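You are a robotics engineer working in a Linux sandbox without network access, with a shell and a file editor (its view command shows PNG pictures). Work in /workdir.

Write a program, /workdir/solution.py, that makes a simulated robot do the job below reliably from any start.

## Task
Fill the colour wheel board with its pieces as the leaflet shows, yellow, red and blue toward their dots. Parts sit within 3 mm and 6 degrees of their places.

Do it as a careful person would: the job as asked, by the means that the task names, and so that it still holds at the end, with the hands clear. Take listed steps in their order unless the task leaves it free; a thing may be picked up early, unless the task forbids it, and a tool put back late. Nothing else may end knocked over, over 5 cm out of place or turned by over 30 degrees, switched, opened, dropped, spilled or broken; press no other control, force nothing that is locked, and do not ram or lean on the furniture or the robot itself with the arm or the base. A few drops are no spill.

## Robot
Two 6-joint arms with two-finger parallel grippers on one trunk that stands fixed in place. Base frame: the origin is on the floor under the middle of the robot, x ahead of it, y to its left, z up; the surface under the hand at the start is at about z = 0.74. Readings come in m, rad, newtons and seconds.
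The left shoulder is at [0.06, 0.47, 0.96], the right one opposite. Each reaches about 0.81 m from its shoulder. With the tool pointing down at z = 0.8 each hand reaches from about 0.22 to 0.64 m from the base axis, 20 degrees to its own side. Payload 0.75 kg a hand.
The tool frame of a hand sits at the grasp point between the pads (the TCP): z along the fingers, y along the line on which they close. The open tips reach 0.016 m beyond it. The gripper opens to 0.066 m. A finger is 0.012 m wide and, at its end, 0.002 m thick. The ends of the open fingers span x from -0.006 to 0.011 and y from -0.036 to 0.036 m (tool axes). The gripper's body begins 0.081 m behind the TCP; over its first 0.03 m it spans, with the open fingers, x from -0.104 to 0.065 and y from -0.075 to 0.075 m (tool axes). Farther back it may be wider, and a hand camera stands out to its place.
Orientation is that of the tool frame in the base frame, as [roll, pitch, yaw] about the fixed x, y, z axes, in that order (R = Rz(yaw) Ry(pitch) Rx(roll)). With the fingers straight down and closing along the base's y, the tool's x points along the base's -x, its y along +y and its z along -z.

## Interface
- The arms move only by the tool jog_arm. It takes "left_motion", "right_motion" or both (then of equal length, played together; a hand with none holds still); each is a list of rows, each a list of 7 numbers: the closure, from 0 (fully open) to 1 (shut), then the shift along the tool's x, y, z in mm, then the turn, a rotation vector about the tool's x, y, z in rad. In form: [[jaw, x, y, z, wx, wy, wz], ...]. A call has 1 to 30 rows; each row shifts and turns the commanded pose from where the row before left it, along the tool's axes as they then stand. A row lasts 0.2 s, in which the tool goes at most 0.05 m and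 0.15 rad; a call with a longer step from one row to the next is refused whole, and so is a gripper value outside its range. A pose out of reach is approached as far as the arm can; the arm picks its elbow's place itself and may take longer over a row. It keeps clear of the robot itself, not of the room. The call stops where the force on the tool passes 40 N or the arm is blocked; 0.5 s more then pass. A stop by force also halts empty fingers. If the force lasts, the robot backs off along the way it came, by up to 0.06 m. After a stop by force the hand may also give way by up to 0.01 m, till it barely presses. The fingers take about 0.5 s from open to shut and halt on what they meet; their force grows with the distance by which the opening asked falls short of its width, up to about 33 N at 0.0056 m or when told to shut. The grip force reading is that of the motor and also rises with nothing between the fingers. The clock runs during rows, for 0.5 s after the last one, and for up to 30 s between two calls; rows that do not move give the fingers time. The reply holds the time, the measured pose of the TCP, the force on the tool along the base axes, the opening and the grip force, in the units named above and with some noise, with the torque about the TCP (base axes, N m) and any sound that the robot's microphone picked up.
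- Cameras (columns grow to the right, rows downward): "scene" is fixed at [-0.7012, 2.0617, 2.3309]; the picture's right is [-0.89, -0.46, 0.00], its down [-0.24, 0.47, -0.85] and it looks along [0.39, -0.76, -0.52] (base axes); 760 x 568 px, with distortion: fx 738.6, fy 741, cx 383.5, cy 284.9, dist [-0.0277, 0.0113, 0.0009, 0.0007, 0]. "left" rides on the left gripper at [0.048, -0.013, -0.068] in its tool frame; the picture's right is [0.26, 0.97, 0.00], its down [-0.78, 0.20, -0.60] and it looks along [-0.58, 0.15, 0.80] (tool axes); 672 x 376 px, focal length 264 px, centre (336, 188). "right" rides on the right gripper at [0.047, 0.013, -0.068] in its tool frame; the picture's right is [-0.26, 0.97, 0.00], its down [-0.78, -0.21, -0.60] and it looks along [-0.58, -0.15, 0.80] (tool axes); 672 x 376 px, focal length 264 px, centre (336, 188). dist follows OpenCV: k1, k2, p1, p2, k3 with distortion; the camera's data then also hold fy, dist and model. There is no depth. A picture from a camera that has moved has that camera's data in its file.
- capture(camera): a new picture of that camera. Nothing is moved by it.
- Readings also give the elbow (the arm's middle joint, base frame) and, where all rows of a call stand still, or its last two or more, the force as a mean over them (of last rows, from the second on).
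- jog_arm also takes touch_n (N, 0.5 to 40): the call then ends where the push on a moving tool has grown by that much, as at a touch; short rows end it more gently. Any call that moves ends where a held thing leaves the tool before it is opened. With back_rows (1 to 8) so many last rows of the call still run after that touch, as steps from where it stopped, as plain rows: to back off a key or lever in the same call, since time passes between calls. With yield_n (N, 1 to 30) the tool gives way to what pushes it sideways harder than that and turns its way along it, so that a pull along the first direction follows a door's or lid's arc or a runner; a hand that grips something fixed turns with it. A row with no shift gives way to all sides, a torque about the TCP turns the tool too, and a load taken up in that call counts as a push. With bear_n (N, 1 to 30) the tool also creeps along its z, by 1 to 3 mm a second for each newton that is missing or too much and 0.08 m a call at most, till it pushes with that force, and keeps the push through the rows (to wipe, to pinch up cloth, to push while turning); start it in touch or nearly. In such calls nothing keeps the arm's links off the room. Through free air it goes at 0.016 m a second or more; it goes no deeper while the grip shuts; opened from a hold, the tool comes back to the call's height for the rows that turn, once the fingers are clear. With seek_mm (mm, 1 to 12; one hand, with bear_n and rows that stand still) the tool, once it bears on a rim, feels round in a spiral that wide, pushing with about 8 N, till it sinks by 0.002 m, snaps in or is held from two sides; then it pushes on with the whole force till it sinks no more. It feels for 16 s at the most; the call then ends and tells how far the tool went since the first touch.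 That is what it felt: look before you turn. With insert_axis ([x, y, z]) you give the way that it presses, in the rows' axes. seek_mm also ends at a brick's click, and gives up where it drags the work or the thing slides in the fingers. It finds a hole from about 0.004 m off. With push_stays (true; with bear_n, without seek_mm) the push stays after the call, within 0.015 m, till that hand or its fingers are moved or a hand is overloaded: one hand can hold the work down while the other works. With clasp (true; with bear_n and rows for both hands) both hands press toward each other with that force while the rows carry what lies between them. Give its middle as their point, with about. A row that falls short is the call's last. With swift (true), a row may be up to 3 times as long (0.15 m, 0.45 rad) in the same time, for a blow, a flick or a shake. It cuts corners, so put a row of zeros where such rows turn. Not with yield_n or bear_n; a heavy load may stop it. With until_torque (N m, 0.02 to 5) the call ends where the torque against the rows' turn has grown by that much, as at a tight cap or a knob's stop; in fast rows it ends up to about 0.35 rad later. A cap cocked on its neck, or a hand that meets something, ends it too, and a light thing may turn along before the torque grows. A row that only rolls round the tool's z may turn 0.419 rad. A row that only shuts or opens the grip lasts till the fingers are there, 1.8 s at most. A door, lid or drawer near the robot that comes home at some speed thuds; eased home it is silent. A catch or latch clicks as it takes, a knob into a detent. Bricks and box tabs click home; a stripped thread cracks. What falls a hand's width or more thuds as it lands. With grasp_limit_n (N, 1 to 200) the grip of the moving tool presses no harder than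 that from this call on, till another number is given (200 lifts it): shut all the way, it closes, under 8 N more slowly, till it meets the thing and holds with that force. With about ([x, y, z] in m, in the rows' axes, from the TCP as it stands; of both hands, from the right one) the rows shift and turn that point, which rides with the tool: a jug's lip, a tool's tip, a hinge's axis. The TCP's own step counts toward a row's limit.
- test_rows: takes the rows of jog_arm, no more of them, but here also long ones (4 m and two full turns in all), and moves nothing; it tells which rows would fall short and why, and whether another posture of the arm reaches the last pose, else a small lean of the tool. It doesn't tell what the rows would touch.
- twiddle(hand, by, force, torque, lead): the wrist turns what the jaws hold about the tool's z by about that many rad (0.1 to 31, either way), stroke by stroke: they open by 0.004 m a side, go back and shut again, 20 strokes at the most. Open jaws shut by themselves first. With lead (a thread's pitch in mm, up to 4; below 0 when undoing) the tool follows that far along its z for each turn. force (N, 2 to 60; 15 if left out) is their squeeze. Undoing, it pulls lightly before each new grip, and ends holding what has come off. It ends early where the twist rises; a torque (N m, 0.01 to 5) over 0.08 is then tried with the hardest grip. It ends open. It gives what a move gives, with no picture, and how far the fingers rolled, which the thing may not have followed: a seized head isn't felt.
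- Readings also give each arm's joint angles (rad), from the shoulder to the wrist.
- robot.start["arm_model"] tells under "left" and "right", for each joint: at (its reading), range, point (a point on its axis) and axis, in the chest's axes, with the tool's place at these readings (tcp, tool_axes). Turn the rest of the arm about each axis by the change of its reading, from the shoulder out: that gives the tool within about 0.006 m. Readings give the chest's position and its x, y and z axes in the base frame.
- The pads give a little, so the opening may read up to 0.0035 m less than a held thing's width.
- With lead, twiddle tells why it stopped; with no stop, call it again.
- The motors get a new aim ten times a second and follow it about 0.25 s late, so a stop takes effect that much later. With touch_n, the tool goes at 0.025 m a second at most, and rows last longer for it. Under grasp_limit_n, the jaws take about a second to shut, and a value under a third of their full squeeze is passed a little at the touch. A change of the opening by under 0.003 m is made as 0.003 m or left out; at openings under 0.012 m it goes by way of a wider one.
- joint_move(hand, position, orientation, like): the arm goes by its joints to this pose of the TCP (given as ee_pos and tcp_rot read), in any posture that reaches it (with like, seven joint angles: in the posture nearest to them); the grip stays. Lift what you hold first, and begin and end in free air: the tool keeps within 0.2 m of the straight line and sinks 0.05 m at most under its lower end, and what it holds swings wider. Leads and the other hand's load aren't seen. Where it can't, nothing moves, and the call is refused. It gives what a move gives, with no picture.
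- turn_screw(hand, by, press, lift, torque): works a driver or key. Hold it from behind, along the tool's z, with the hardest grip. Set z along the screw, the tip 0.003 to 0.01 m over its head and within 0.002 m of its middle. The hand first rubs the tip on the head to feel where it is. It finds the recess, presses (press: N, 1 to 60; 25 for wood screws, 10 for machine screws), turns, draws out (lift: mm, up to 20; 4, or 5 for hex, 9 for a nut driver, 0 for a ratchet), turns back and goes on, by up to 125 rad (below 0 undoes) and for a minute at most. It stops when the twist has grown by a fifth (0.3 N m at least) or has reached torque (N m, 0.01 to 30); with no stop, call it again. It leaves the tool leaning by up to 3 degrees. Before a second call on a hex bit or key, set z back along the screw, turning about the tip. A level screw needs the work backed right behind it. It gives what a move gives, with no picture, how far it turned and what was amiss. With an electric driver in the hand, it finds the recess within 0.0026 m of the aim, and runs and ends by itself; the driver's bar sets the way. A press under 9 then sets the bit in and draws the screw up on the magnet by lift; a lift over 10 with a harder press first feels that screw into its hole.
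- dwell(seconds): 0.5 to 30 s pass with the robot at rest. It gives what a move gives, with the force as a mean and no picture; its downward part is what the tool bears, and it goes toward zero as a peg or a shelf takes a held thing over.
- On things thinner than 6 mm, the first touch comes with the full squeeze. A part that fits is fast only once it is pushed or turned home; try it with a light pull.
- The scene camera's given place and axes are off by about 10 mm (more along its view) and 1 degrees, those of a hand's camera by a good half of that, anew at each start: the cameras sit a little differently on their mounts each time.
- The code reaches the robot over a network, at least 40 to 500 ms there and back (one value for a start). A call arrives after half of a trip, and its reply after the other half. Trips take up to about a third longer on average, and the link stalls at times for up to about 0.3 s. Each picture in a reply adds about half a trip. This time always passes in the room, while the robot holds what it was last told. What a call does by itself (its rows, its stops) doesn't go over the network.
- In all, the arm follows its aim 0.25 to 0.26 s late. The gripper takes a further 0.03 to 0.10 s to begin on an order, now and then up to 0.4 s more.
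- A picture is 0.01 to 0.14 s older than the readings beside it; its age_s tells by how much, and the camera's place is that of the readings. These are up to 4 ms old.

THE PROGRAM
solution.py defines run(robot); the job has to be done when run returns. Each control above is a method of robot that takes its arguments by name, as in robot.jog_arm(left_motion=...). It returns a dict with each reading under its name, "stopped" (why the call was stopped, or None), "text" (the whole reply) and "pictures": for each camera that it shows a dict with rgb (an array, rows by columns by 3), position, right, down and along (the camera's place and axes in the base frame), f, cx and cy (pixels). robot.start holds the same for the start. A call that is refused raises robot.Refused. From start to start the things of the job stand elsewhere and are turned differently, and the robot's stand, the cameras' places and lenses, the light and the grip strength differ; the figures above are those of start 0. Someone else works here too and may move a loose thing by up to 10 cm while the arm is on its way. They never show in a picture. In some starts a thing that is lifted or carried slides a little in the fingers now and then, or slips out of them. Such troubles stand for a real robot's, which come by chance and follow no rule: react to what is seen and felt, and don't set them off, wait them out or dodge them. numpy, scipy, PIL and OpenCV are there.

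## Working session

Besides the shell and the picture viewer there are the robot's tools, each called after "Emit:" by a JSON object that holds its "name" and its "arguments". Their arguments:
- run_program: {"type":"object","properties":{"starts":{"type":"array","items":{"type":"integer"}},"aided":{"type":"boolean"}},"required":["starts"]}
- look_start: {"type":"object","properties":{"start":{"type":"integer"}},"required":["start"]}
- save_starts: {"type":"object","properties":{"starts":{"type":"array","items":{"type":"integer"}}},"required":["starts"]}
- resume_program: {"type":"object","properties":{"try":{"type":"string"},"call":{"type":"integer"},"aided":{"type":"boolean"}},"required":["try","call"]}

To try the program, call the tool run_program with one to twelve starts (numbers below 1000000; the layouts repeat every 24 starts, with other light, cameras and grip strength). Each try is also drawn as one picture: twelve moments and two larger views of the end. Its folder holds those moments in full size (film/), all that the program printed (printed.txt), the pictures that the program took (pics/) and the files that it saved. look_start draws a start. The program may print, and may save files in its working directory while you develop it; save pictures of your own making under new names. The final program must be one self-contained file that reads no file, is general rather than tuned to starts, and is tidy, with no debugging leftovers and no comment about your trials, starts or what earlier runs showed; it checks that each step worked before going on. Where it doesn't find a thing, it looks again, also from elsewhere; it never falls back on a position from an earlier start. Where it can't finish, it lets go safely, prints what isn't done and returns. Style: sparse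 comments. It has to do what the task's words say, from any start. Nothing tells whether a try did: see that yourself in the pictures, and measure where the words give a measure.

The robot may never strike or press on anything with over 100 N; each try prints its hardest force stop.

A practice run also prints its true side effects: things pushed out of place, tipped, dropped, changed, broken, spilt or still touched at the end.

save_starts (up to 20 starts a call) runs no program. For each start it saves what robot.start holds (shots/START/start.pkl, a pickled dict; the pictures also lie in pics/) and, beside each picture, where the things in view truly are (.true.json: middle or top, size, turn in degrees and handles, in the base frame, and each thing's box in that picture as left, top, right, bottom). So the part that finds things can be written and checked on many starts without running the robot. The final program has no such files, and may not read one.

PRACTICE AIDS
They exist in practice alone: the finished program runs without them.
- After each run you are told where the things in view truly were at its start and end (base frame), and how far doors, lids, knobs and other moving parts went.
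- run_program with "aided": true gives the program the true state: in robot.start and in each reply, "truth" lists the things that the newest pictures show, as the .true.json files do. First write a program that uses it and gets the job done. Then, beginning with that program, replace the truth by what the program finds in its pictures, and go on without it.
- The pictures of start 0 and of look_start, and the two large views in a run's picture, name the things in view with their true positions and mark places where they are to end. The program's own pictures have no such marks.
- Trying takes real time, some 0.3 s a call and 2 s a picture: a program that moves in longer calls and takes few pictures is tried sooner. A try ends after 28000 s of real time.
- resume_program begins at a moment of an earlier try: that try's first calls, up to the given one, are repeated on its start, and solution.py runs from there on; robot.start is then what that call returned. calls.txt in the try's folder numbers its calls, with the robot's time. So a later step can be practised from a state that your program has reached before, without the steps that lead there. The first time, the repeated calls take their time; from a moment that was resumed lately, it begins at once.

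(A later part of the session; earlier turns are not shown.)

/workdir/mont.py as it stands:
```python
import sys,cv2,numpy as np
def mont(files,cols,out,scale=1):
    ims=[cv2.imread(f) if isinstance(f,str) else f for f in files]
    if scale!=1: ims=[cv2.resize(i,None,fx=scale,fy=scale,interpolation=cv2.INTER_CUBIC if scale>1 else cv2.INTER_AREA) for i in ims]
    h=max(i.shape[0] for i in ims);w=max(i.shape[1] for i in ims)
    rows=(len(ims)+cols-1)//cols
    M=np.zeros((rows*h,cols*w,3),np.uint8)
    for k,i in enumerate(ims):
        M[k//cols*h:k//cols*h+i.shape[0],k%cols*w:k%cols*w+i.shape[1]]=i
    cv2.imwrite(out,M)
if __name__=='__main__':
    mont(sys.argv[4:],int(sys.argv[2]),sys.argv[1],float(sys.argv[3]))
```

```bash
cd /workdir && cat src/d_scene.py src/e_plan.py
```

```text
# ---------------------------------------------------------------- the scene

class Thing:
    """The board or a piece at one place, with the fits that show it there."""

    def __init__(self, kind, pose, fits=()):
        self.kind, self.pose, self.fits, self.hue = kind, pose, list(fits), None


def level(fit, height):
    """The fit's pose, moved along the line of sight to this height and laid flat."""
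    eye, pose = fit.view.pose[:3, 3], fit.world
    return flat(eye + (pose[:3, 3] - eye) * (height - eye[2]) / (pose[2, 3] - eye[2]), yaw_of(pose))


def weights_of(fit, kind):
    spread = np.linalg.inv(fit.information / 2 + np.diag([400] * 3 + [10] * 3))
    sight = inv(fit.pose)[:3, 3] * (.002 if kind == 'board' else .015)
    spread += np.diag(np.square([.4 * MM] * 3 + [.2 * DEG if kind == 'board' else DEG] * 3))
    spread[:3, :3] += np.outer(sight, sight)
    return np.linalg.cholesky(np.linalg.inv(spread)).T


def calibrate(arms, things):
    """Adjust the arms' errors and the things' places till all pictures agree."""
    things = [thing for thing in things if thing.fits]
    owner, fits = zip(*[(k, fit) for k, thing in enumerate(things) for fit in thing.fits])
    owner = np.array(owner)
    weights = np.array([weights_of(fit, things[k].kind) for k, fit in zip(owner, fits)])
    unseen = inv(np.array([fit.pose for fit in fits]))
    readings, side = np.array([fit.view.q for fit in fits]), np.array([arms.index(fit.view.arm) for fit in fits])
    heights = [thing.pose[2, 3] for thing in things]
    count = len(arms) * len(DOUBT)

    def misses(x):
        cameras = np.zeros_like(unseen)
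        for k, (arm, errors) in enumerate(zip(arms, x[:count].reshape(len(arms), -1))):
            arm.assume(errors * DOUBT)
            cameras[side == k] = arm.tool(readings[side == k]) @ arm.mount
        places = x[count:].reshape(-1, 3)
        poses = flat(np.c_[places[:, :2], heights], places[:, 2])
        for thing, pose in zip(things, poses):
            thing.pose = pose
        return (weights @ untwist(unseen @ inv(cameras) @ poses[owner])[..., None])[..., 0]

    x = np.concatenate([arm.errors / DOUBT for arm in arms] + [(*t.pose[:2, 3], yaw_of(t.pose)) for t in things])
    prior = np.r_[np.ones(count), np.zeros(len(x) - count)]
    for rounds in range(4):
        miss = misses(x)
        slope = np.stack([(misses(x + 1e-6 * e) - miss) / 1e-6 for e in np.eye(len(x))], -1)
        size = norm(miss, axis=1)
        trust = 1 / (1 + (size / max(4, 2 * np.median(size))) ** 2)
        x -= np.linalg.solve(np.einsum('n,nij,nik->jk', trust, slope, slope, optimize=True) + np.diag(prior + 1e-3),
                             np.einsum('n,nij,ni->j', trust, slope, miss) + prior * x)
        if abs(misses(x) - miss).max() < .5:
            break


def rough_board(views):
    """Middle of the wood-coloured disc in these pictures."""
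    xs, ys = .5 + span(.35, .004), span(.4, .004)
    cells = lift(grid(xs, ys), TABLE_Z + BOARD_H).reshape(len(xs), len(ys), 3)
    radius = np.hypot(*np.mgrid[-40:41, -40:41]) * .004
    disc = np.float32(radius < RIM_R - .004) - (abs(radius - RIM_R - .02) < .014)
    score = 0
    for view in views:
        uv = view.project(inv(view.pose), cells)
        known, warm, rgb = (view.sample(image, uv) for image in (view.free(), view.warm, view.im))
        red, green = rgb[..., 0], rgb[..., 1]
        wood = (warm > .1) & (warm < .6) & (green > .65 * red) & (green < 1.03 * red) & (red > 100)
        score = score + cv2.filter2D(np.float32((2. * wood - 1) * known), -1, disc, borderType=cv2.BORDER_CONSTANT)
    return cells.reshape(-1, 3)[score.argmax()]


def dots_turn(fits):
    """Turn of the board's frame, in sixths, that brings the yellow, red and blue dots to their places."""
    score = np.zeros(6)
    for fit in fits:
        view, free = fit.view, fit.view.free()
        for k, colour in itertools.product(range(6), ('yellow', 'red', 'blue')):
            middle = DOT_R * circle(60 * DEG * k + yaw_of(seat((colour, 'kite'))))
            uv = view.project(fit.pose, lift(middle + grid(*[span(2 * MM, MM)] * 2)))
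            chroma = chroma_of(view.sample(view.im, uv)) * view.sample(free, uv)
            score[k] += (np.clip(abs(chroma) - .3, 0, 1) * (hue_gap(np.angle(chroma) / DEG, HUE[colour]) < 14)).mean()
    return score.argmax() if score.max() > 0 else None


def hue_gap(a, b):
    return abs(wrap((a - b) * DEG)) / DEG


def name_pieces(sightings, names):
    """Gather sightings by place, and give the names to those places that suit their shapes and hues best."""
    groups = []
    for sighting in sorted(sightings, key=lambda s: -s.weight):
        pose = level(sighting.fit, PIECE_Z)
        for first, members in groups:
            if apart(first, pose) < .022:
                members.append(sighting)
                break
        else:
            groups.append((pose, [sighting]))
    found = []
    for _, members in groups:
        kind = max(OUTLINE, key=lambda k: sum(s.weight for s in members if s.kind == k))
        members = [s for s in members if s.kind == kind and s.weight > .03]
        if sum(s.weight for s in members) > .3:
            pose = level(members[0].fit, PIECE_Z)
            piece = Thing(kind, pose, [s.fit for s in members if s.weight > .25
                                       and abs(wrap(yaw_of(s.fit.world) - yaw_of(pose))) < 15 * DEG])
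            piece.hue = np.angle(sum(s.weight * abs(s.paint) ** 2 * np.exp(1j * s.hue * DEG) for s in members)) / DEG
            found.append((piece, sum(s.weight for s in members)))
    cost = np.array([[(hue_gap(piece.hue, HUE[colour]) / 6) ** 2 + 99 * (piece.kind != kind) - 4 * min(weight, 1.5)
                      for piece, weight in found] + [6] * len(names) for colour, kind in names])
    return {names[i]: found[j][0] for i, j in zip(*linear_sum_assignment(cost)) if j < len(found)}


class Relief:
    """Heights of what stands on the table, widened by a margin."""
    CELL, CORNER = 3 * MM, np.array([-.3, -1.2])

    def __init__(self, board, pieces, leaflet):
        self.heights = np.full((500, 800), TABLE_Z, np.float32)
        self.fill(board, BOARD_HULL)
        for piece in sorted(pieces, key=lambda p: p.pose[2, 3]):
            self.fill(piece.pose, lift(OUTLINE[piece.kind]))
        for piece in pieces:
            self.fill(piece.pose, KNOB_HULL)
        self.heights = cv2.dilate(self.heights, cv2.getStructuringElement(cv2.MORPH_ELLIPSE, (5, 5)))
        self.leaflet = leaflet

    def fill(self, pose, hull):
        points = apply(pose, hull)
        cells = cv2.convexHull(np.int32((points[:, :2] - self.CORNER)[:, ::-1] / self.CELL * 8))
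        cv2.fillConvexPoly(self.heights, cells, float(points[:, 2].max()), cv2.LINE_8, 3)

    def under(self, points):
        cells = np.clip(np.int32((points[..., :2] - self.CORNER) / self.CELL + .5), 0, np.subtract(self.heights.shape, 1))
        return self.heights[cells[..., 0], cells[..., 1]]

    def clearance(self, points):
        return np.minimum(points[..., 2] - self.under(points), self.leaflet.distance(points) - .008).min(-1)


class Leaflet:
    """The leaflet leans back over its base; its frame lies in the middle of its foot line, x toward the back."""
    LEAN, WIDTH, LENGTH = 30 * DEG, .42, .305
    RISE, FACE = np.array([np.sin(LEAN), 0, np.cos(LEAN)]), np.array([-np.cos(LEAN), 0, np.sin(LEAN)])

    def __init__(self, pose, margin=0.):
        self.pose, self.half, self.top = pose, self.WIDTH / 2 + margin, self.LENGTH * self.RISE
        self.hull = np.array([(x, y, z) for x, z in ((0, 0), self.top[::2], (self.top[0], 0)) for y in (-self.half, self.half)])

    def distance(self, points):
        points = apply(inv(self.pose), points)
        return np.max([points @ self.FACE, points[..., 2] - self.top[2], abs(points[..., 1]) - self.half], 0)

    def found_in(self, views):
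        """The leaflet placed by its eight printed wheels, searched near this guess."""
        moves = grid(span(.025, .005), span(.1, .004), span(4 * DEG, 2 * DEG))
        poses = self.pose @ flat(lift(moves[:, :2]), moves[:, 2])
        wheels = grid((np.arange(4) - 1.5) * .1011, [.065, .194])[:, None]
        rings = [(wheels + r * circle(np.arange(12) * 30 * DEG)).reshape(-1, 2) @ [(0, 1, 0), self.RISE] for r in (.039, .049)]
        score, count = 0, 100
        for view in views:
            if inv(inv(view.pose) @ self.pose)[:3, 3] @ self.FACE > .12:
                colour = cv2.GaussianBlur(np.float32(np.clip(abs(chroma_of(view.im)) / .2, 0, 1)), (0, 0), 1.2)
                inner, outer = (view.project(inv(view.pose) @ poses, ring) for ring in rings)
                known = view.sample(view.free(), inner)
                score += (known * (view.sample(colour, inner) - view.sample(colour, outer))).sum(1)
                count += known.sum(1)
        return Leaflet(poses[np.argmax(score / count)]) if np.max(score / count) > .15 else self


# ---------------------------------------------------------------- planning

PINCH = np.array([2.3, 0, 11.5]) * MM
READY = 28 * MM
CARRY_Z = TABLE_Z + 75 * MM
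SIGHT = np.array([-.28, 0, .96])
HAND_POINTS = np.array(
    [(x, s * y, z) for s in (-1, 1) for x, y, z in (
        (-4, 16, 12), (8, 16, 12), (-10, 24, -5), (12, 24, -5), (-16, 32, -22), (15, 32, -22), (-22, 40, -38), (19, 40, -38),
        (29, 40, -48), (28, 18, -45), (-30, 40, -60), (-15, 75, -81), (15, 75, -81), (-15, 55, -81), (15, 55, -81),
        (-20, 75, -110), (20, 75, -110), (56, 12, -62), (56, 35, -62), (66, 12, -78), (66, 35, -78), (70, 35, -110),
        (-95, 8, -85), (-95, 26, -85), (-70, 26, -82), (-45, 26, -81), (-104, 26, -110), (-104, 8, -110),
        (-70, 40, -150), (50, 40, -150), (-40, 45, -210), (40, 45, -210))]) * MM
YAWS = np.arange(36) * 10 * DEG
TILTS = np.array([0, -10, 10, -18, 18, -25, 25, -31, 31, -36, 36, -40, 40, -44, -47]) * DEG
TURNS = about(2, YAWS)[:, None] @ about(1, TILTS) @ HAND_DOWN
# Tool poses in a piece's frame that pinch its knob; the more the hand leans, the higher it takes it.
GRASPS = frame(TURNS, np.multiply.outer(3 + 5 * abs(np.sin(TILTS)) + 5 * np.cos(TILTS), UP) * MM) @ frame(pos=-PINCH)
LOOK_BACK = shift(-.015, 0, -.045)


def tipped(kind, offset, angle, depth):
    """A pose beside a piece's seat: shifted outward, outer edge down by the angle, lowest corner at this depth."""
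    pose = frame(about(1, angle), (offset, 0, 0))
    return shift(0, 0, POCKET - depth - THICK - apply(pose, body_hull(kind))[:, 2].min()) @ pose


ENTRY = {'segment': tipped('segment', 3.5 * MM, -7 * DEG, 3 * MM), 'kite': tipped('kite', -2.5 * MM, 5 * DEG, 1.5 * MM),
         'triangle': tipped('triangle', -1.5 * MM, 2 * DEG, 3 * MM)}


def grown(kind, margin):
    """Points over a piece and this margin around it."""
    points = grid(span(.07, .007), span(.07, .007))
    corners = np.float32(OUTLINE[kind] / MM)
    return lift(points[[cv2.pointPolygonTest(corners, tuple(p), True) > -margin / MM for p in points / MM]])


def raised(pose, height):
    return shift(0, 0, height) @ pose


def at_carry_height(pose):
    return raised(pose, max(CARRY_Z - pose[2, 3], .02))


def strain(arm, tools, relief, points=HAND_POINTS):
    """Cost of tool poses: near 0 where they are easy, over 100 where they are out of reach or hit something."""
    q = arm.joints(tools)
    room = np.minimum(q - JOINT_RANGE[0], JOINT_RANGE[1] - q)
    gap = relief.clearance(apply(tools, points))
    cost = (np.clip(1 - room / (.1, .15, .55, .9, .35, .25), 0, 3) ** 2).sum(-1) + 2 * np.clip(1 - gap / .015, 0, 1) ** 2
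    return cost + 100 * ((room.min(-1) < 0) + (gap < .002)) - 2000 * np.minimum(gap, 0)


def grasp_costs(arm, pose, relief):
    """Cost of each grasp on a piece at this pose, with the way to it and from it."""
    tools = pose @ GRASPS
    stages = (tools, tools @ LOOK_BACK, at_carry_height(pose) @ GRASPS)
    return np.max([strain(arm, stage, relief) for stage in stages], 0) + .5 * (TILTS / (25 * DEG)) ** 2


def stance(arm, tool):
    x, y, _ = tool[:3, 3] - HAND * tool[:3, 2] - arm.shoulder
    yaw, tilt, side = Rotation.from_matrix(tool[:3, :3] @ HAND_DOWN).as_euler('ZYX')
    return np.array([np.arctan2(y, x), np.hypot(x, y), tool[2, 3], wrap(yaw - np.arctan2(y, x)), tilt, side])


def stance_tool(arm, stances):
    bearing, radius, z, yaw, tilt, side = np.moveaxis(stances, -1, 0)
    rot = about(2, bearing + yaw) @ about(1, tilt) @ about(0, side) @ HAND_DOWN
    xy = arm.shoulder[:2] + radius[..., None] * circle(bearing) + HAND * rot[..., :2, 2]
    return frame(rot, np.concatenate([xy, z[..., None]], -1))


def route(arm, start, goal, relief, load=np.zeros((0, 3))):
    """Tool poses from start to goal, as low and level as the joints and the obstacles allow."""
    a, b = stance(arm, start), stance(arm, goal)
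    s = np.linspace(0, 1, 41)[:, None]
    bump = np.sin(np.pi / 2 * np.clip(4 * np.minimum(s, 1 - s), 0, 1))
    detours = grid([0, -.04, .04, -.09, .09, -.16, .16], [0, .03, .08, .16], [0, 1])
    stances = np.tile(a + s * (b - a), (len(detours), 1, 1))
    stances[..., 1:3] += bump * detours[:, None, :2]
    stances[..., 4] *= 1 - bump[:, 0] * detours[:, 2:]
    tools = stance_tool(arm, stances)
    q = arm.joints(tools)
    room = np.minimum(q - JOINT_RANGE[0], JOINT_RANGE[1] - q).min(-1)
    gap = relief.clearance(apply(tools, np.vstack([HAND_POINTS, load])))
    beyond = np.clip(np.minimum(room[:, [0, -1]].min(1), 0) - room.min(1), 0, None)
    close = np.clip(np.minimum(gap[:, [0, -1]].min(1)[:, None] + .015 * bump[:, 0], .02) - gap, 0, None).max(1)
    cost = (abs(detours) @ (3, 8, .8 if len(load) else .1) + .1 * abs(np.diff(q, axis=1)).sum((1, 2))
            + 60 * beyond + 200 * close)
    best = cost.argmin()
    if beyond[best] > .1 or gap[best].min() < min(gap[best, [0, -1]].min(), 0) - .003:
        raise Setback(f'no free way for the {arm.hand} arm')
    return tools[best, 1:]


def vantage(arm, target, distance, yaw, relief):
    """Tool pose from which the camera sees the target above the fingers, from about that far and that side."""
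    tools = frame(TURNS, target - TURNS @ (arm.mount[:3, 3] + distance * SIGHT))
    cost = (strain(arm, tools, relief) + 3 * wrap(YAWS - yaw)[:, None] ** 2 + 4 * (TILTS - .1) ** 2
            + np.clip(1 - relief.clearance(apply(tools, HAND_POINTS)) / .05, 0, 1) * 5)
    best = np.unravel_index(cost.argmin(), cost.shape)
    return tools[best], cost[best]
```

```bash
cd /workdir && cat src/f_job.py dev/x_main.py dev/z_log.py dev/lib.py
```

```text
# ---------------------------------------------------------------- the job

COARSE = np.array([1.5 * MM] * 3 + [1.5 * DEG] * 3)
FINE = np.array([.5 * MM] * 2 + [MM] + [DEG] * 2 + [.4 * DEG])


class Job:
    def __init__(self, robot):
        self.robot = robot
        self.arms = [Arm(robot, 'left'), Arm(robot, 'right')]
        self.busy = set(self.arms)
        self.board = self.leaflet = None
        self.loose, self.placed, self.landmarks = {}, {}, []

    def relief(self, without=None):
        pieces = [piece for name, piece in self.loose.items() if name != without]
        pieces += [Thing(p.kind, self.board.pose @ p.pose) for name, p in self.placed.items() if name != without]
        return Relief(self.board.pose, pieces, self.leaflet)

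    def table_mask(self, view):
        mask = view.free()
        view.cover(mask, inv(view.pose) @ self.board.pose, BOARD_HULL)
        view.cover(mask, inv(view.pose) @ self.leaflet.pose, self.leaflet.hull)
        for name, piece in self.placed.items():
            view.cover_piece(mask, inv(view.pose) @ self.board.pose @ piece.pose, name[1])
        return mask

    def travel(self, arm, goal, opening=None, load=np.zeros((0, 3))):
        """Go up, across and down to the goal, with the other arm out of the way."""
        for other in self.busy - {arm}:
            self.park(other)
        self.busy.add(arm)
        self.move(arm, goal, opening, load)

    def move(self, arm, goal, opening=None, load=np.zeros((0, 3))):
        start = arm.tool()
        low = CARRY_Z + (.015 if len(load) else 0)
        above = [raised(pose, max(low - pose[2, 3], 0)) for pose in (start, goal)]
        legs = [(arm.line(above[0]), .02)] if above[0][2, 3] > start[2, 3] + .004 else []
        legs.append((route(arm, *above, self.relief(), load), .035))
        if above[1][2, 3] > goal[2, 3]:
            legs.append((arm.line(goal, above[1]), .015))
        arm.follow(legs, opening)

    def park(self, arm):
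        self.move(arm, frame(HAND_DOWN, arm.shoulder + (.3, .06 * np.sign(arm.shoulder[1]), .04)))
        self.busy.discard(arm)

    def look_at(self, arm, target, distance, yaw):
        self.travel(arm, vantage(arm, target, distance, yaw, self.relief())[0], OPENING)
        return arm.look()

    def survey(self):
        views = {arm: [View(self.robot.start['pictures'][arm.hand], arm)] for arm in self.arms}
        self.board = Thing('board', flat(rough_board(sum(views.values(), [])), 0))
        self.leaflet = Leaflet(flat(self.board.pose[:3, 3] + (.115, -.015, -BOARD_H), 0), .07)
        self.landmarks.append(self.board)
        close = []
        for arm in sorted(self.arms, key=lambda a: abs(a.tool()[1, 3])):
            side = np.sign(arm.shoulder[1])
            for distance, yaw in ((.26, 0), (.22, -90 * side), (.3, 50 * side)):
                close.append(self.look_at(arm, self.board.pose[:3, 3], distance, yaw * DEG))
                views[arm].append(close[-1])
            for x, y, yaw in ((.3, .3, 0), (.48, .3, 0), (.66, .3, 0), (.48, .14, -90), (.48, .32, -90), (.48, .5, -90)):
                views[arm].append(self.look_at(arm, np.array([x, y * side, TABLE_Z]), .42, yaw * side * DEG))
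            arm.seat = inv(fit_fingers(views[arm]).pose @ frame(pos=-FINGERTIP))
            arm.assume(arm.errors)
        views = close + [view for arm in self.arms for view in views[arm] if view not in close]
        self.find_board(views)
        self.leaflet = Leaflet(flat(self.board.pose[:3, 3] + (.14, -.015, -BOARD_H), 0), .06).found_in(views)
        self.loose = name_pieces([s for view in views for s in self.pieces_in(view)], ORDER)
        self.landmarks += self.loose.values()
        calibrate(self.arms, self.landmarks)
        ground = [apply(p.pose, lift(OUTLINE[p.kind])) for p in self.loose.values()] + [apply(self.board.pose, BOARD_HULL)]
        self.ground = cv2.convexHull(np.float32(np.vstack(ground)[:, :2]))

    def pieces_in(self, view, middle=(.5, 0), half=(.33, .7)):
        return find_pieces(view, self.table_mask(view), PIECE_Z, middle, half)

    def find_board(self, views):
        board = self.board
        for view in views:
            known = sum(fit.view.arm is view.arm for fit in board.fits)
            reach = (.02, .02, .009) if known > 1 else (.045, .045, .021)
            turns = [0] if board.fits else np.arange(-20, 40, 10) * DEG
            guess = inv(view.pose) @ board.pose
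            fits = [search_board(view, guess @ flat((0, 0, 0), a), view.free(), reach) for a in turns if norm(guess[:3, 3]) < .5]
            best = max(filter(None, fits), key=lambda f: f.support, default=None)
            if best and best.score > .55 and best.support > 120:
                board.pose = board.pose if board.fits else level(best, BOARD_Z)
                board.fits.append(best)
                calibrate(self.arms, self.landmarks)
        sixths = dots_turn(board.fits)
        if sixths is None:
            raise Setback('the board and its dots were not found')
        spin = flat((0, 0, 0), 60 * DEG * sixths)
        board.pose = board.pose @ spin
        for fit in board.fits if sixths else []:
            fit.pose, both = fit.pose @ spin, np.kron(np.eye(2), spin[:3, :3])
            fit.information = both.T @ fit.information @ both

    def plan(self, name, relay=True):
        """Arm, grasp and goal for a piece's next move: its pocket, or a free spot from which that is in reach."""
        relief, pose, pocket = self.relief(name), self.loose[name].pose, self.board.pose @ seat(name)
        picks = np.array([grasp_costs(arm, pose, relief) for arm in self.arms])
        puts = np.array([np.maximum(grasp_costs(arm, pocket, relief), strain(arm, pocket @ ENTRY[name[1]] @ GRASPS, relief))
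                         for arm in self.arms]) + .5 * (TILTS / (25 * DEG)) ** 2
        first, goal = picks + puts, None
        cost = first.min()
        if cost > (puts.min() + 2.5 if relay else 50):
            rim = apply(flat((0, 0, 0), YAWS), grown(name[1], 7 * MM))
            for spot in lift(grid(.45 + span(.24, .03), span(.39, .03)), PIECE_Z):
                if cv2.pointPolygonTest(self.ground, tuple(spot[:2]), True) < .012:
                    continue
                free = relief.clearance(spot + rim) > .004
                if free.any() and norm(spot[:2] - np.array([arm.shoulder[:2] for arm in self.arms]), axis=1).min() < .62:
                    here = np.array([grasp_costs(arm, frame(pos=spot), relief) for arm in self.arms])
                    for k in np.flatnonzero(free):
                        via = np.roll(here, -k, 1)
                        total = (picks + via).min() + (via + puts).min() + 1.5
                        if total < cost:
                            cost, first, goal = total, picks + via, flat(spot, YAWS[k])
        if first.min() > 100:
            raise Setback('no grasp is in reach')
        side, *grasp = np.unravel_index(first.argmin(), first.shape)
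        self.why = np.array([cost, TILTS[grasp[1]] / DEG, grasp[0] * 10])
        return self.arms[side], GRASPS[tuple(grasp)], goal

    def pick(self, name, arm, grasp):
        """Take a piece by its knob. Returns its pose in the tool's frame."""
        piece = self.loose[name]
        self.travel(arm, piece.pose @ grasp @ LOOK_BACK, READY)
        view = arm.look()
        seen = [s for s in self.pieces_in(view, piece.pose[:2, 3], (.03, .03))
                if s.kind == piece.kind and hue_gap(s.hue, piece.hue) < 12]
        if not seen:
            raise Setback('it is not where it was')
        fit = max(seen, key=lambda s: s.score).fit
        note('pick', fit, (level(fit, PIECE_Z) - piece.pose)[:2, 3] * 1e3, (fit.world[2, 3] - PIECE_Z) * 1e3)
        piece.fits.append(fit)
        calibrate(self.arms, self.landmarks)
        pose = level(fit, PIECE_Z)
        arm.follow([(arm.line(raised(pose @ grasp, 2.5 * MM)), .012)])
        arm.settle(pose @ grasp, COARSE, 3)
        held = inv(arm.tool()) @ pose
        arm.grip(0)
        if not 6 * MM < arm.width < 14 * MM:
            raise Setback('the fingers missed the knob')
        held[1, 3] -= apply(held, 8 * MM * UP[None])[0, 1]
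        del self.loose[name]
        arm.follow([(arm.line(raised(arm.tool(), CARRY_Z - PIECE_Z)), .02)])
        return self.held_in(arm.look(), name, held)

    def held_in(self, view, name, held):
        sighting = fit_held(view, name[1], held)
        note('held', sighting.fit, untwist(inv(held) @ view.arm.mount @ sighting.fit.pose) * (1e3, 1e3, 1e3, 57, 57, 57), view.width)
        return view.arm.mount @ sighting.fit.pose

    def board_in(self, view, name=None, held=None):
        mask, guess = view.free(), inv(view.pose) @ self.board.pose
        if name:
            view.cover_piece(mask, inv(view.arm.mount) @ held, name[1], 4)
        fit = Fit(view, guess, board_model(view, guess, mask, self.placed), [3 * MM] * 2 + [MM] + [.2 * DEG] * 2 + [DEG],
                  (8, 6, 4, 3, 2, 2))
        note('board', fit, untwist(inv(guess) @ fit.pose) * (1e3, 1e3, 1e3, 57, 57, 57))
        return fit

    def insert(self, name, arm, held):
        kind, pocket = name[1], seat(name)
        load = apply(held, body_hull(kind))
        self.travel(arm, at_carry_height(self.board.pose @ pocket @ ENTRY[kind]) @ inv(held), load=load)
        for height in (12 * MM, 6.5 * MM):
            view = arm.look()
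            held = self.held_in(view, name, held)
            fit = self.board_in(view, name, held)
            place = fit.world @ pocket
            goal = raised(place @ ENTRY[kind], height) @ inv(held)
            if height > .01:
                arm.follow([(arm.line(goal), .012)])
            arm.settle(goal, FINE * (3 if height > .01 else 1))
        state = lambda tag: note(tag, None, untwist(inv(place) @ arm.tool() @ held) * (1e3, 1e3, 1e3, 57, 57, 57))
        state('above')
        push = -np.sign(ENTRY[kind][0, 3]) * place[:3, 0]
        arm.creep(arm.miss(place @ ENTRY[kind] @ inv(held)), FINE, rows=4)
        state('entry')
        arm.creep(np.r_[abs(ENTRY[kind][0, 3]) * push, 0, 0, 0], FINE * (1, 1, 1, 2, 2, 1), 1.5 * push, 4)
        state('slid')
        arm.creep(arm.miss(place @ inv(held)), FINE, -2 * UP, 5)
        state('level')
        view = arm.look()
        note('seen', None, untwist(inv(self.board_in(view, name, held).world @ pocket) @ arm.tool() @ self.held_in(view, name, held)) * (1e3, 1e3, 1e3, 57, 57, 57))
        arm.relax()
        state('relax')
        arm.grip(READY)
        self.placed[name] = Thing(kind, pocket)
        arm.follow([(arm.line(place @ inv(held) @ LOOK_BACK), .015)])
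        view = arm.look()
        fit = self.board_in(view)
        mask, start = view.free(), fit.pose @ pocket
        piece = Fit(view, start, piece_model(view, kind, paint_of(view, start, kind, mask)[0], mask), [2 * MM] * 3 + [2 * DEG] * 3, (8, 6, 4, 3, 2, 2))
        note('after', piece, untwist(inv(start) @ piece.pose) * (1e3, 1e3, 1e3, 57, 57, 57))
        self.board = Thing('board', level(fit, BOARD_Z), [fit])
        self.landmarks.append(self.board)

    def put_down(self, name, arm, held, goal):
        self.travel(arm, raised(goal, 8 * MM) @ inv(held), load=apply(held, body_hull(name[1])))
        arm.creep(arm.miss(goal @ inv(held)), COARSE, -2 * UP, 4)
        note('down', None, untwist(inv(goal) @ arm.tool() @ held) * (1e3, 1e3, 1e3, 57, 57, 57))
        pose = arm.tool() @ held
        arm.relax()
        arm.grip(READY)
        return Thing(name[1], flat(lift(pose[:2, 3], PIECE_Z), yaw_of(pose)))

    def place(self, name):
        relay = True
        while name not in self.placed:
            arm, grasp, goal = self.plan(name, relay)
            note(str(name), None, arm.hand, self.why, goal is not None)
            hue = self.loose[name].hue
            held = self.pick(name, arm, grasp)
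            if goal is None:
                self.insert(name, arm, held)
            else:
                self.loose[name] = self.put_down(name, arm, held, goal)
                self.loose[name].hue, relay = hue, False
                self.landmarks.append(self.loose[name])

def run(robot):
    job = Job(robot); job.survey()
    for name in ORDER:
        job.place(name)
        t = robot.truth.get(' '.join(name)); note('truth', None, t and (t['centre'], t['yaw'], t['tilt']))


import pickle as _pk, time as _tm
np.set_printoptions(suppress=True, linewidth=200, precision=2)
class _Rec:
    def __init__(s, robot):
        s._r = robot; s.start = robot.start; s.Refused = robot.Refused; s.log = [('start', {}, dict(robot.start))]; s.time = 0; s.truth = {}
        s._see(robot.start)
    def _see(s, r):
        s.time = r.get('time', s.time)
        for t in r.get('truth') or []: s.truth[t['name']] = t
    def __getattr__(s, name):
        def call(**kw):
            try: r = getattr(s._r, name)(**kw)
            except s.Refused as e:
                s.log.append((name, kw, str(e))); raise
            s._see(r); s.log.append((name, kw, dict(r)))
            if r.get('stopped'): print('STOP', len(s.log) - 1, r['stopped'])
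            return r
        return call
    def save(s):
        out = []
        for n, kw, r in s.log:
            if isinstance(r, dict) and r.get('pictures'):
                r = dict(r, pictures={c: dict(p, rgb=cv2.imencode('.png', np.asarray(p['rgb']))[1]) for c, p in r['pictures'].items()})
            out.append((n, kw, r))
        _pk.dump(out, open('log.pkl', 'wb'))
_run = run
def run(robot):
    global REC
    REC = _Rec(robot); t0 = _tm.time()
    try: _run(REC)
    finally:
        REC.save(); print('calls', len(REC.log), 'sim', REC.time, 'real', round(_tm.time() - t0), 'cpu', round(_tm.process_time()))
_NOTES = open('notes.txt', 'w')
def note(tag, fit=None, *a):
    k = len(REC.log) - 1
    s = f'{k} {tag} ' + (f'{fit.score:.2f}/{fit.count} ' if fit else '') + ' '.join(str(np.round(x, 1)) if isinstance(x, np.ndarray) else f'{x:.4g}' if isinstance(x, float) else str(x) for x in a)
    print(s, file=_NOTES, flush=True)
import sys,glob,pickle,json,time
sys.path.insert(0,'/workdir');sys.path.insert(0,'/workdir/dev')
from mont import mont
exec(compile(''.join(open(f).read() for f in sorted(glob.glob('/workdir/src/[a-y]_*.py'))),'/workdir/dev/_all.py','exec'))
open('/workdir/dev/_all.py','w').write(''.join(open(f).read() for f in sorted(glob.glob('/workdir/src/[a-y]_*.py'))))
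np.set_printoptions(suppress=True,linewidth=200,precision=2)
def picpose(pic): return frame(Rotation.from_matrix(np.stack([pic['right'],pic['down'],pic['along']],1)).as_matrix(),pic['position'])
def canvas(v,sc=1): return cv2.resize(np.uint8(np.clip(v.im[...,::-1],0,255)),None,fx=sc,fy=sc,interpolation=cv2.INTER_CUBIC)
def poly(im,v,T,P,col=(0,0,0),sc=1):
    cv2.polylines(im,[np.int32(((v.project(T,P)+.5)*sc-.5)*16)],True,col,1,cv2.LINE_AA,4)
def dots(im,uv,col=(255,0,0),sc=1):
    for u in uv:
        if abs(u).max()<2000: cv2.circle(im,tuple(np.int32(((u+.5)*sc-.5)*16)),12,col,-1,cv2.LINE_AA,4)
def text(im,s,uv,col=(0,0,0),sc=1): cv2.putText(im,s,tuple(np.int32(np.clip(uv*sc,-999,9999))),0,.4,col,1,cv2.LINE_AA)
def load(run):
    L=pickle.load(open(f'/workdir/runs/{run}/log.pkl','rb'))
    for n,kw,r in L:
        if isinstance(r,dict):
            for p in (r.get('pictures') or {}).values():
                if np.ndim(p['rgb'])<3: p['rgb']=cv2.imdecode(p['rgb'],1)
    return L
class Refused(Exception): pass
class End(BaseException): pass
class Replay:
    Refused=Refused
    def __init__(s,run):
        s.L=load(run);s.start=s.L[0][2];s.k=0;s.truth={}
    def _next(s,name):
        s.k+=1
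        if s.k>=len(s.L) or s.L[s.k][0]!=name: raise End(s.k)
        r=s.L[s.k][2]
        for t in r.get('truth') or []: s.truth[t['name']]=t
        return r
    def capture(s,**kw): return s._next('capture')
    def jog_arm(s,**kw): return s._next('jog_arm')
```

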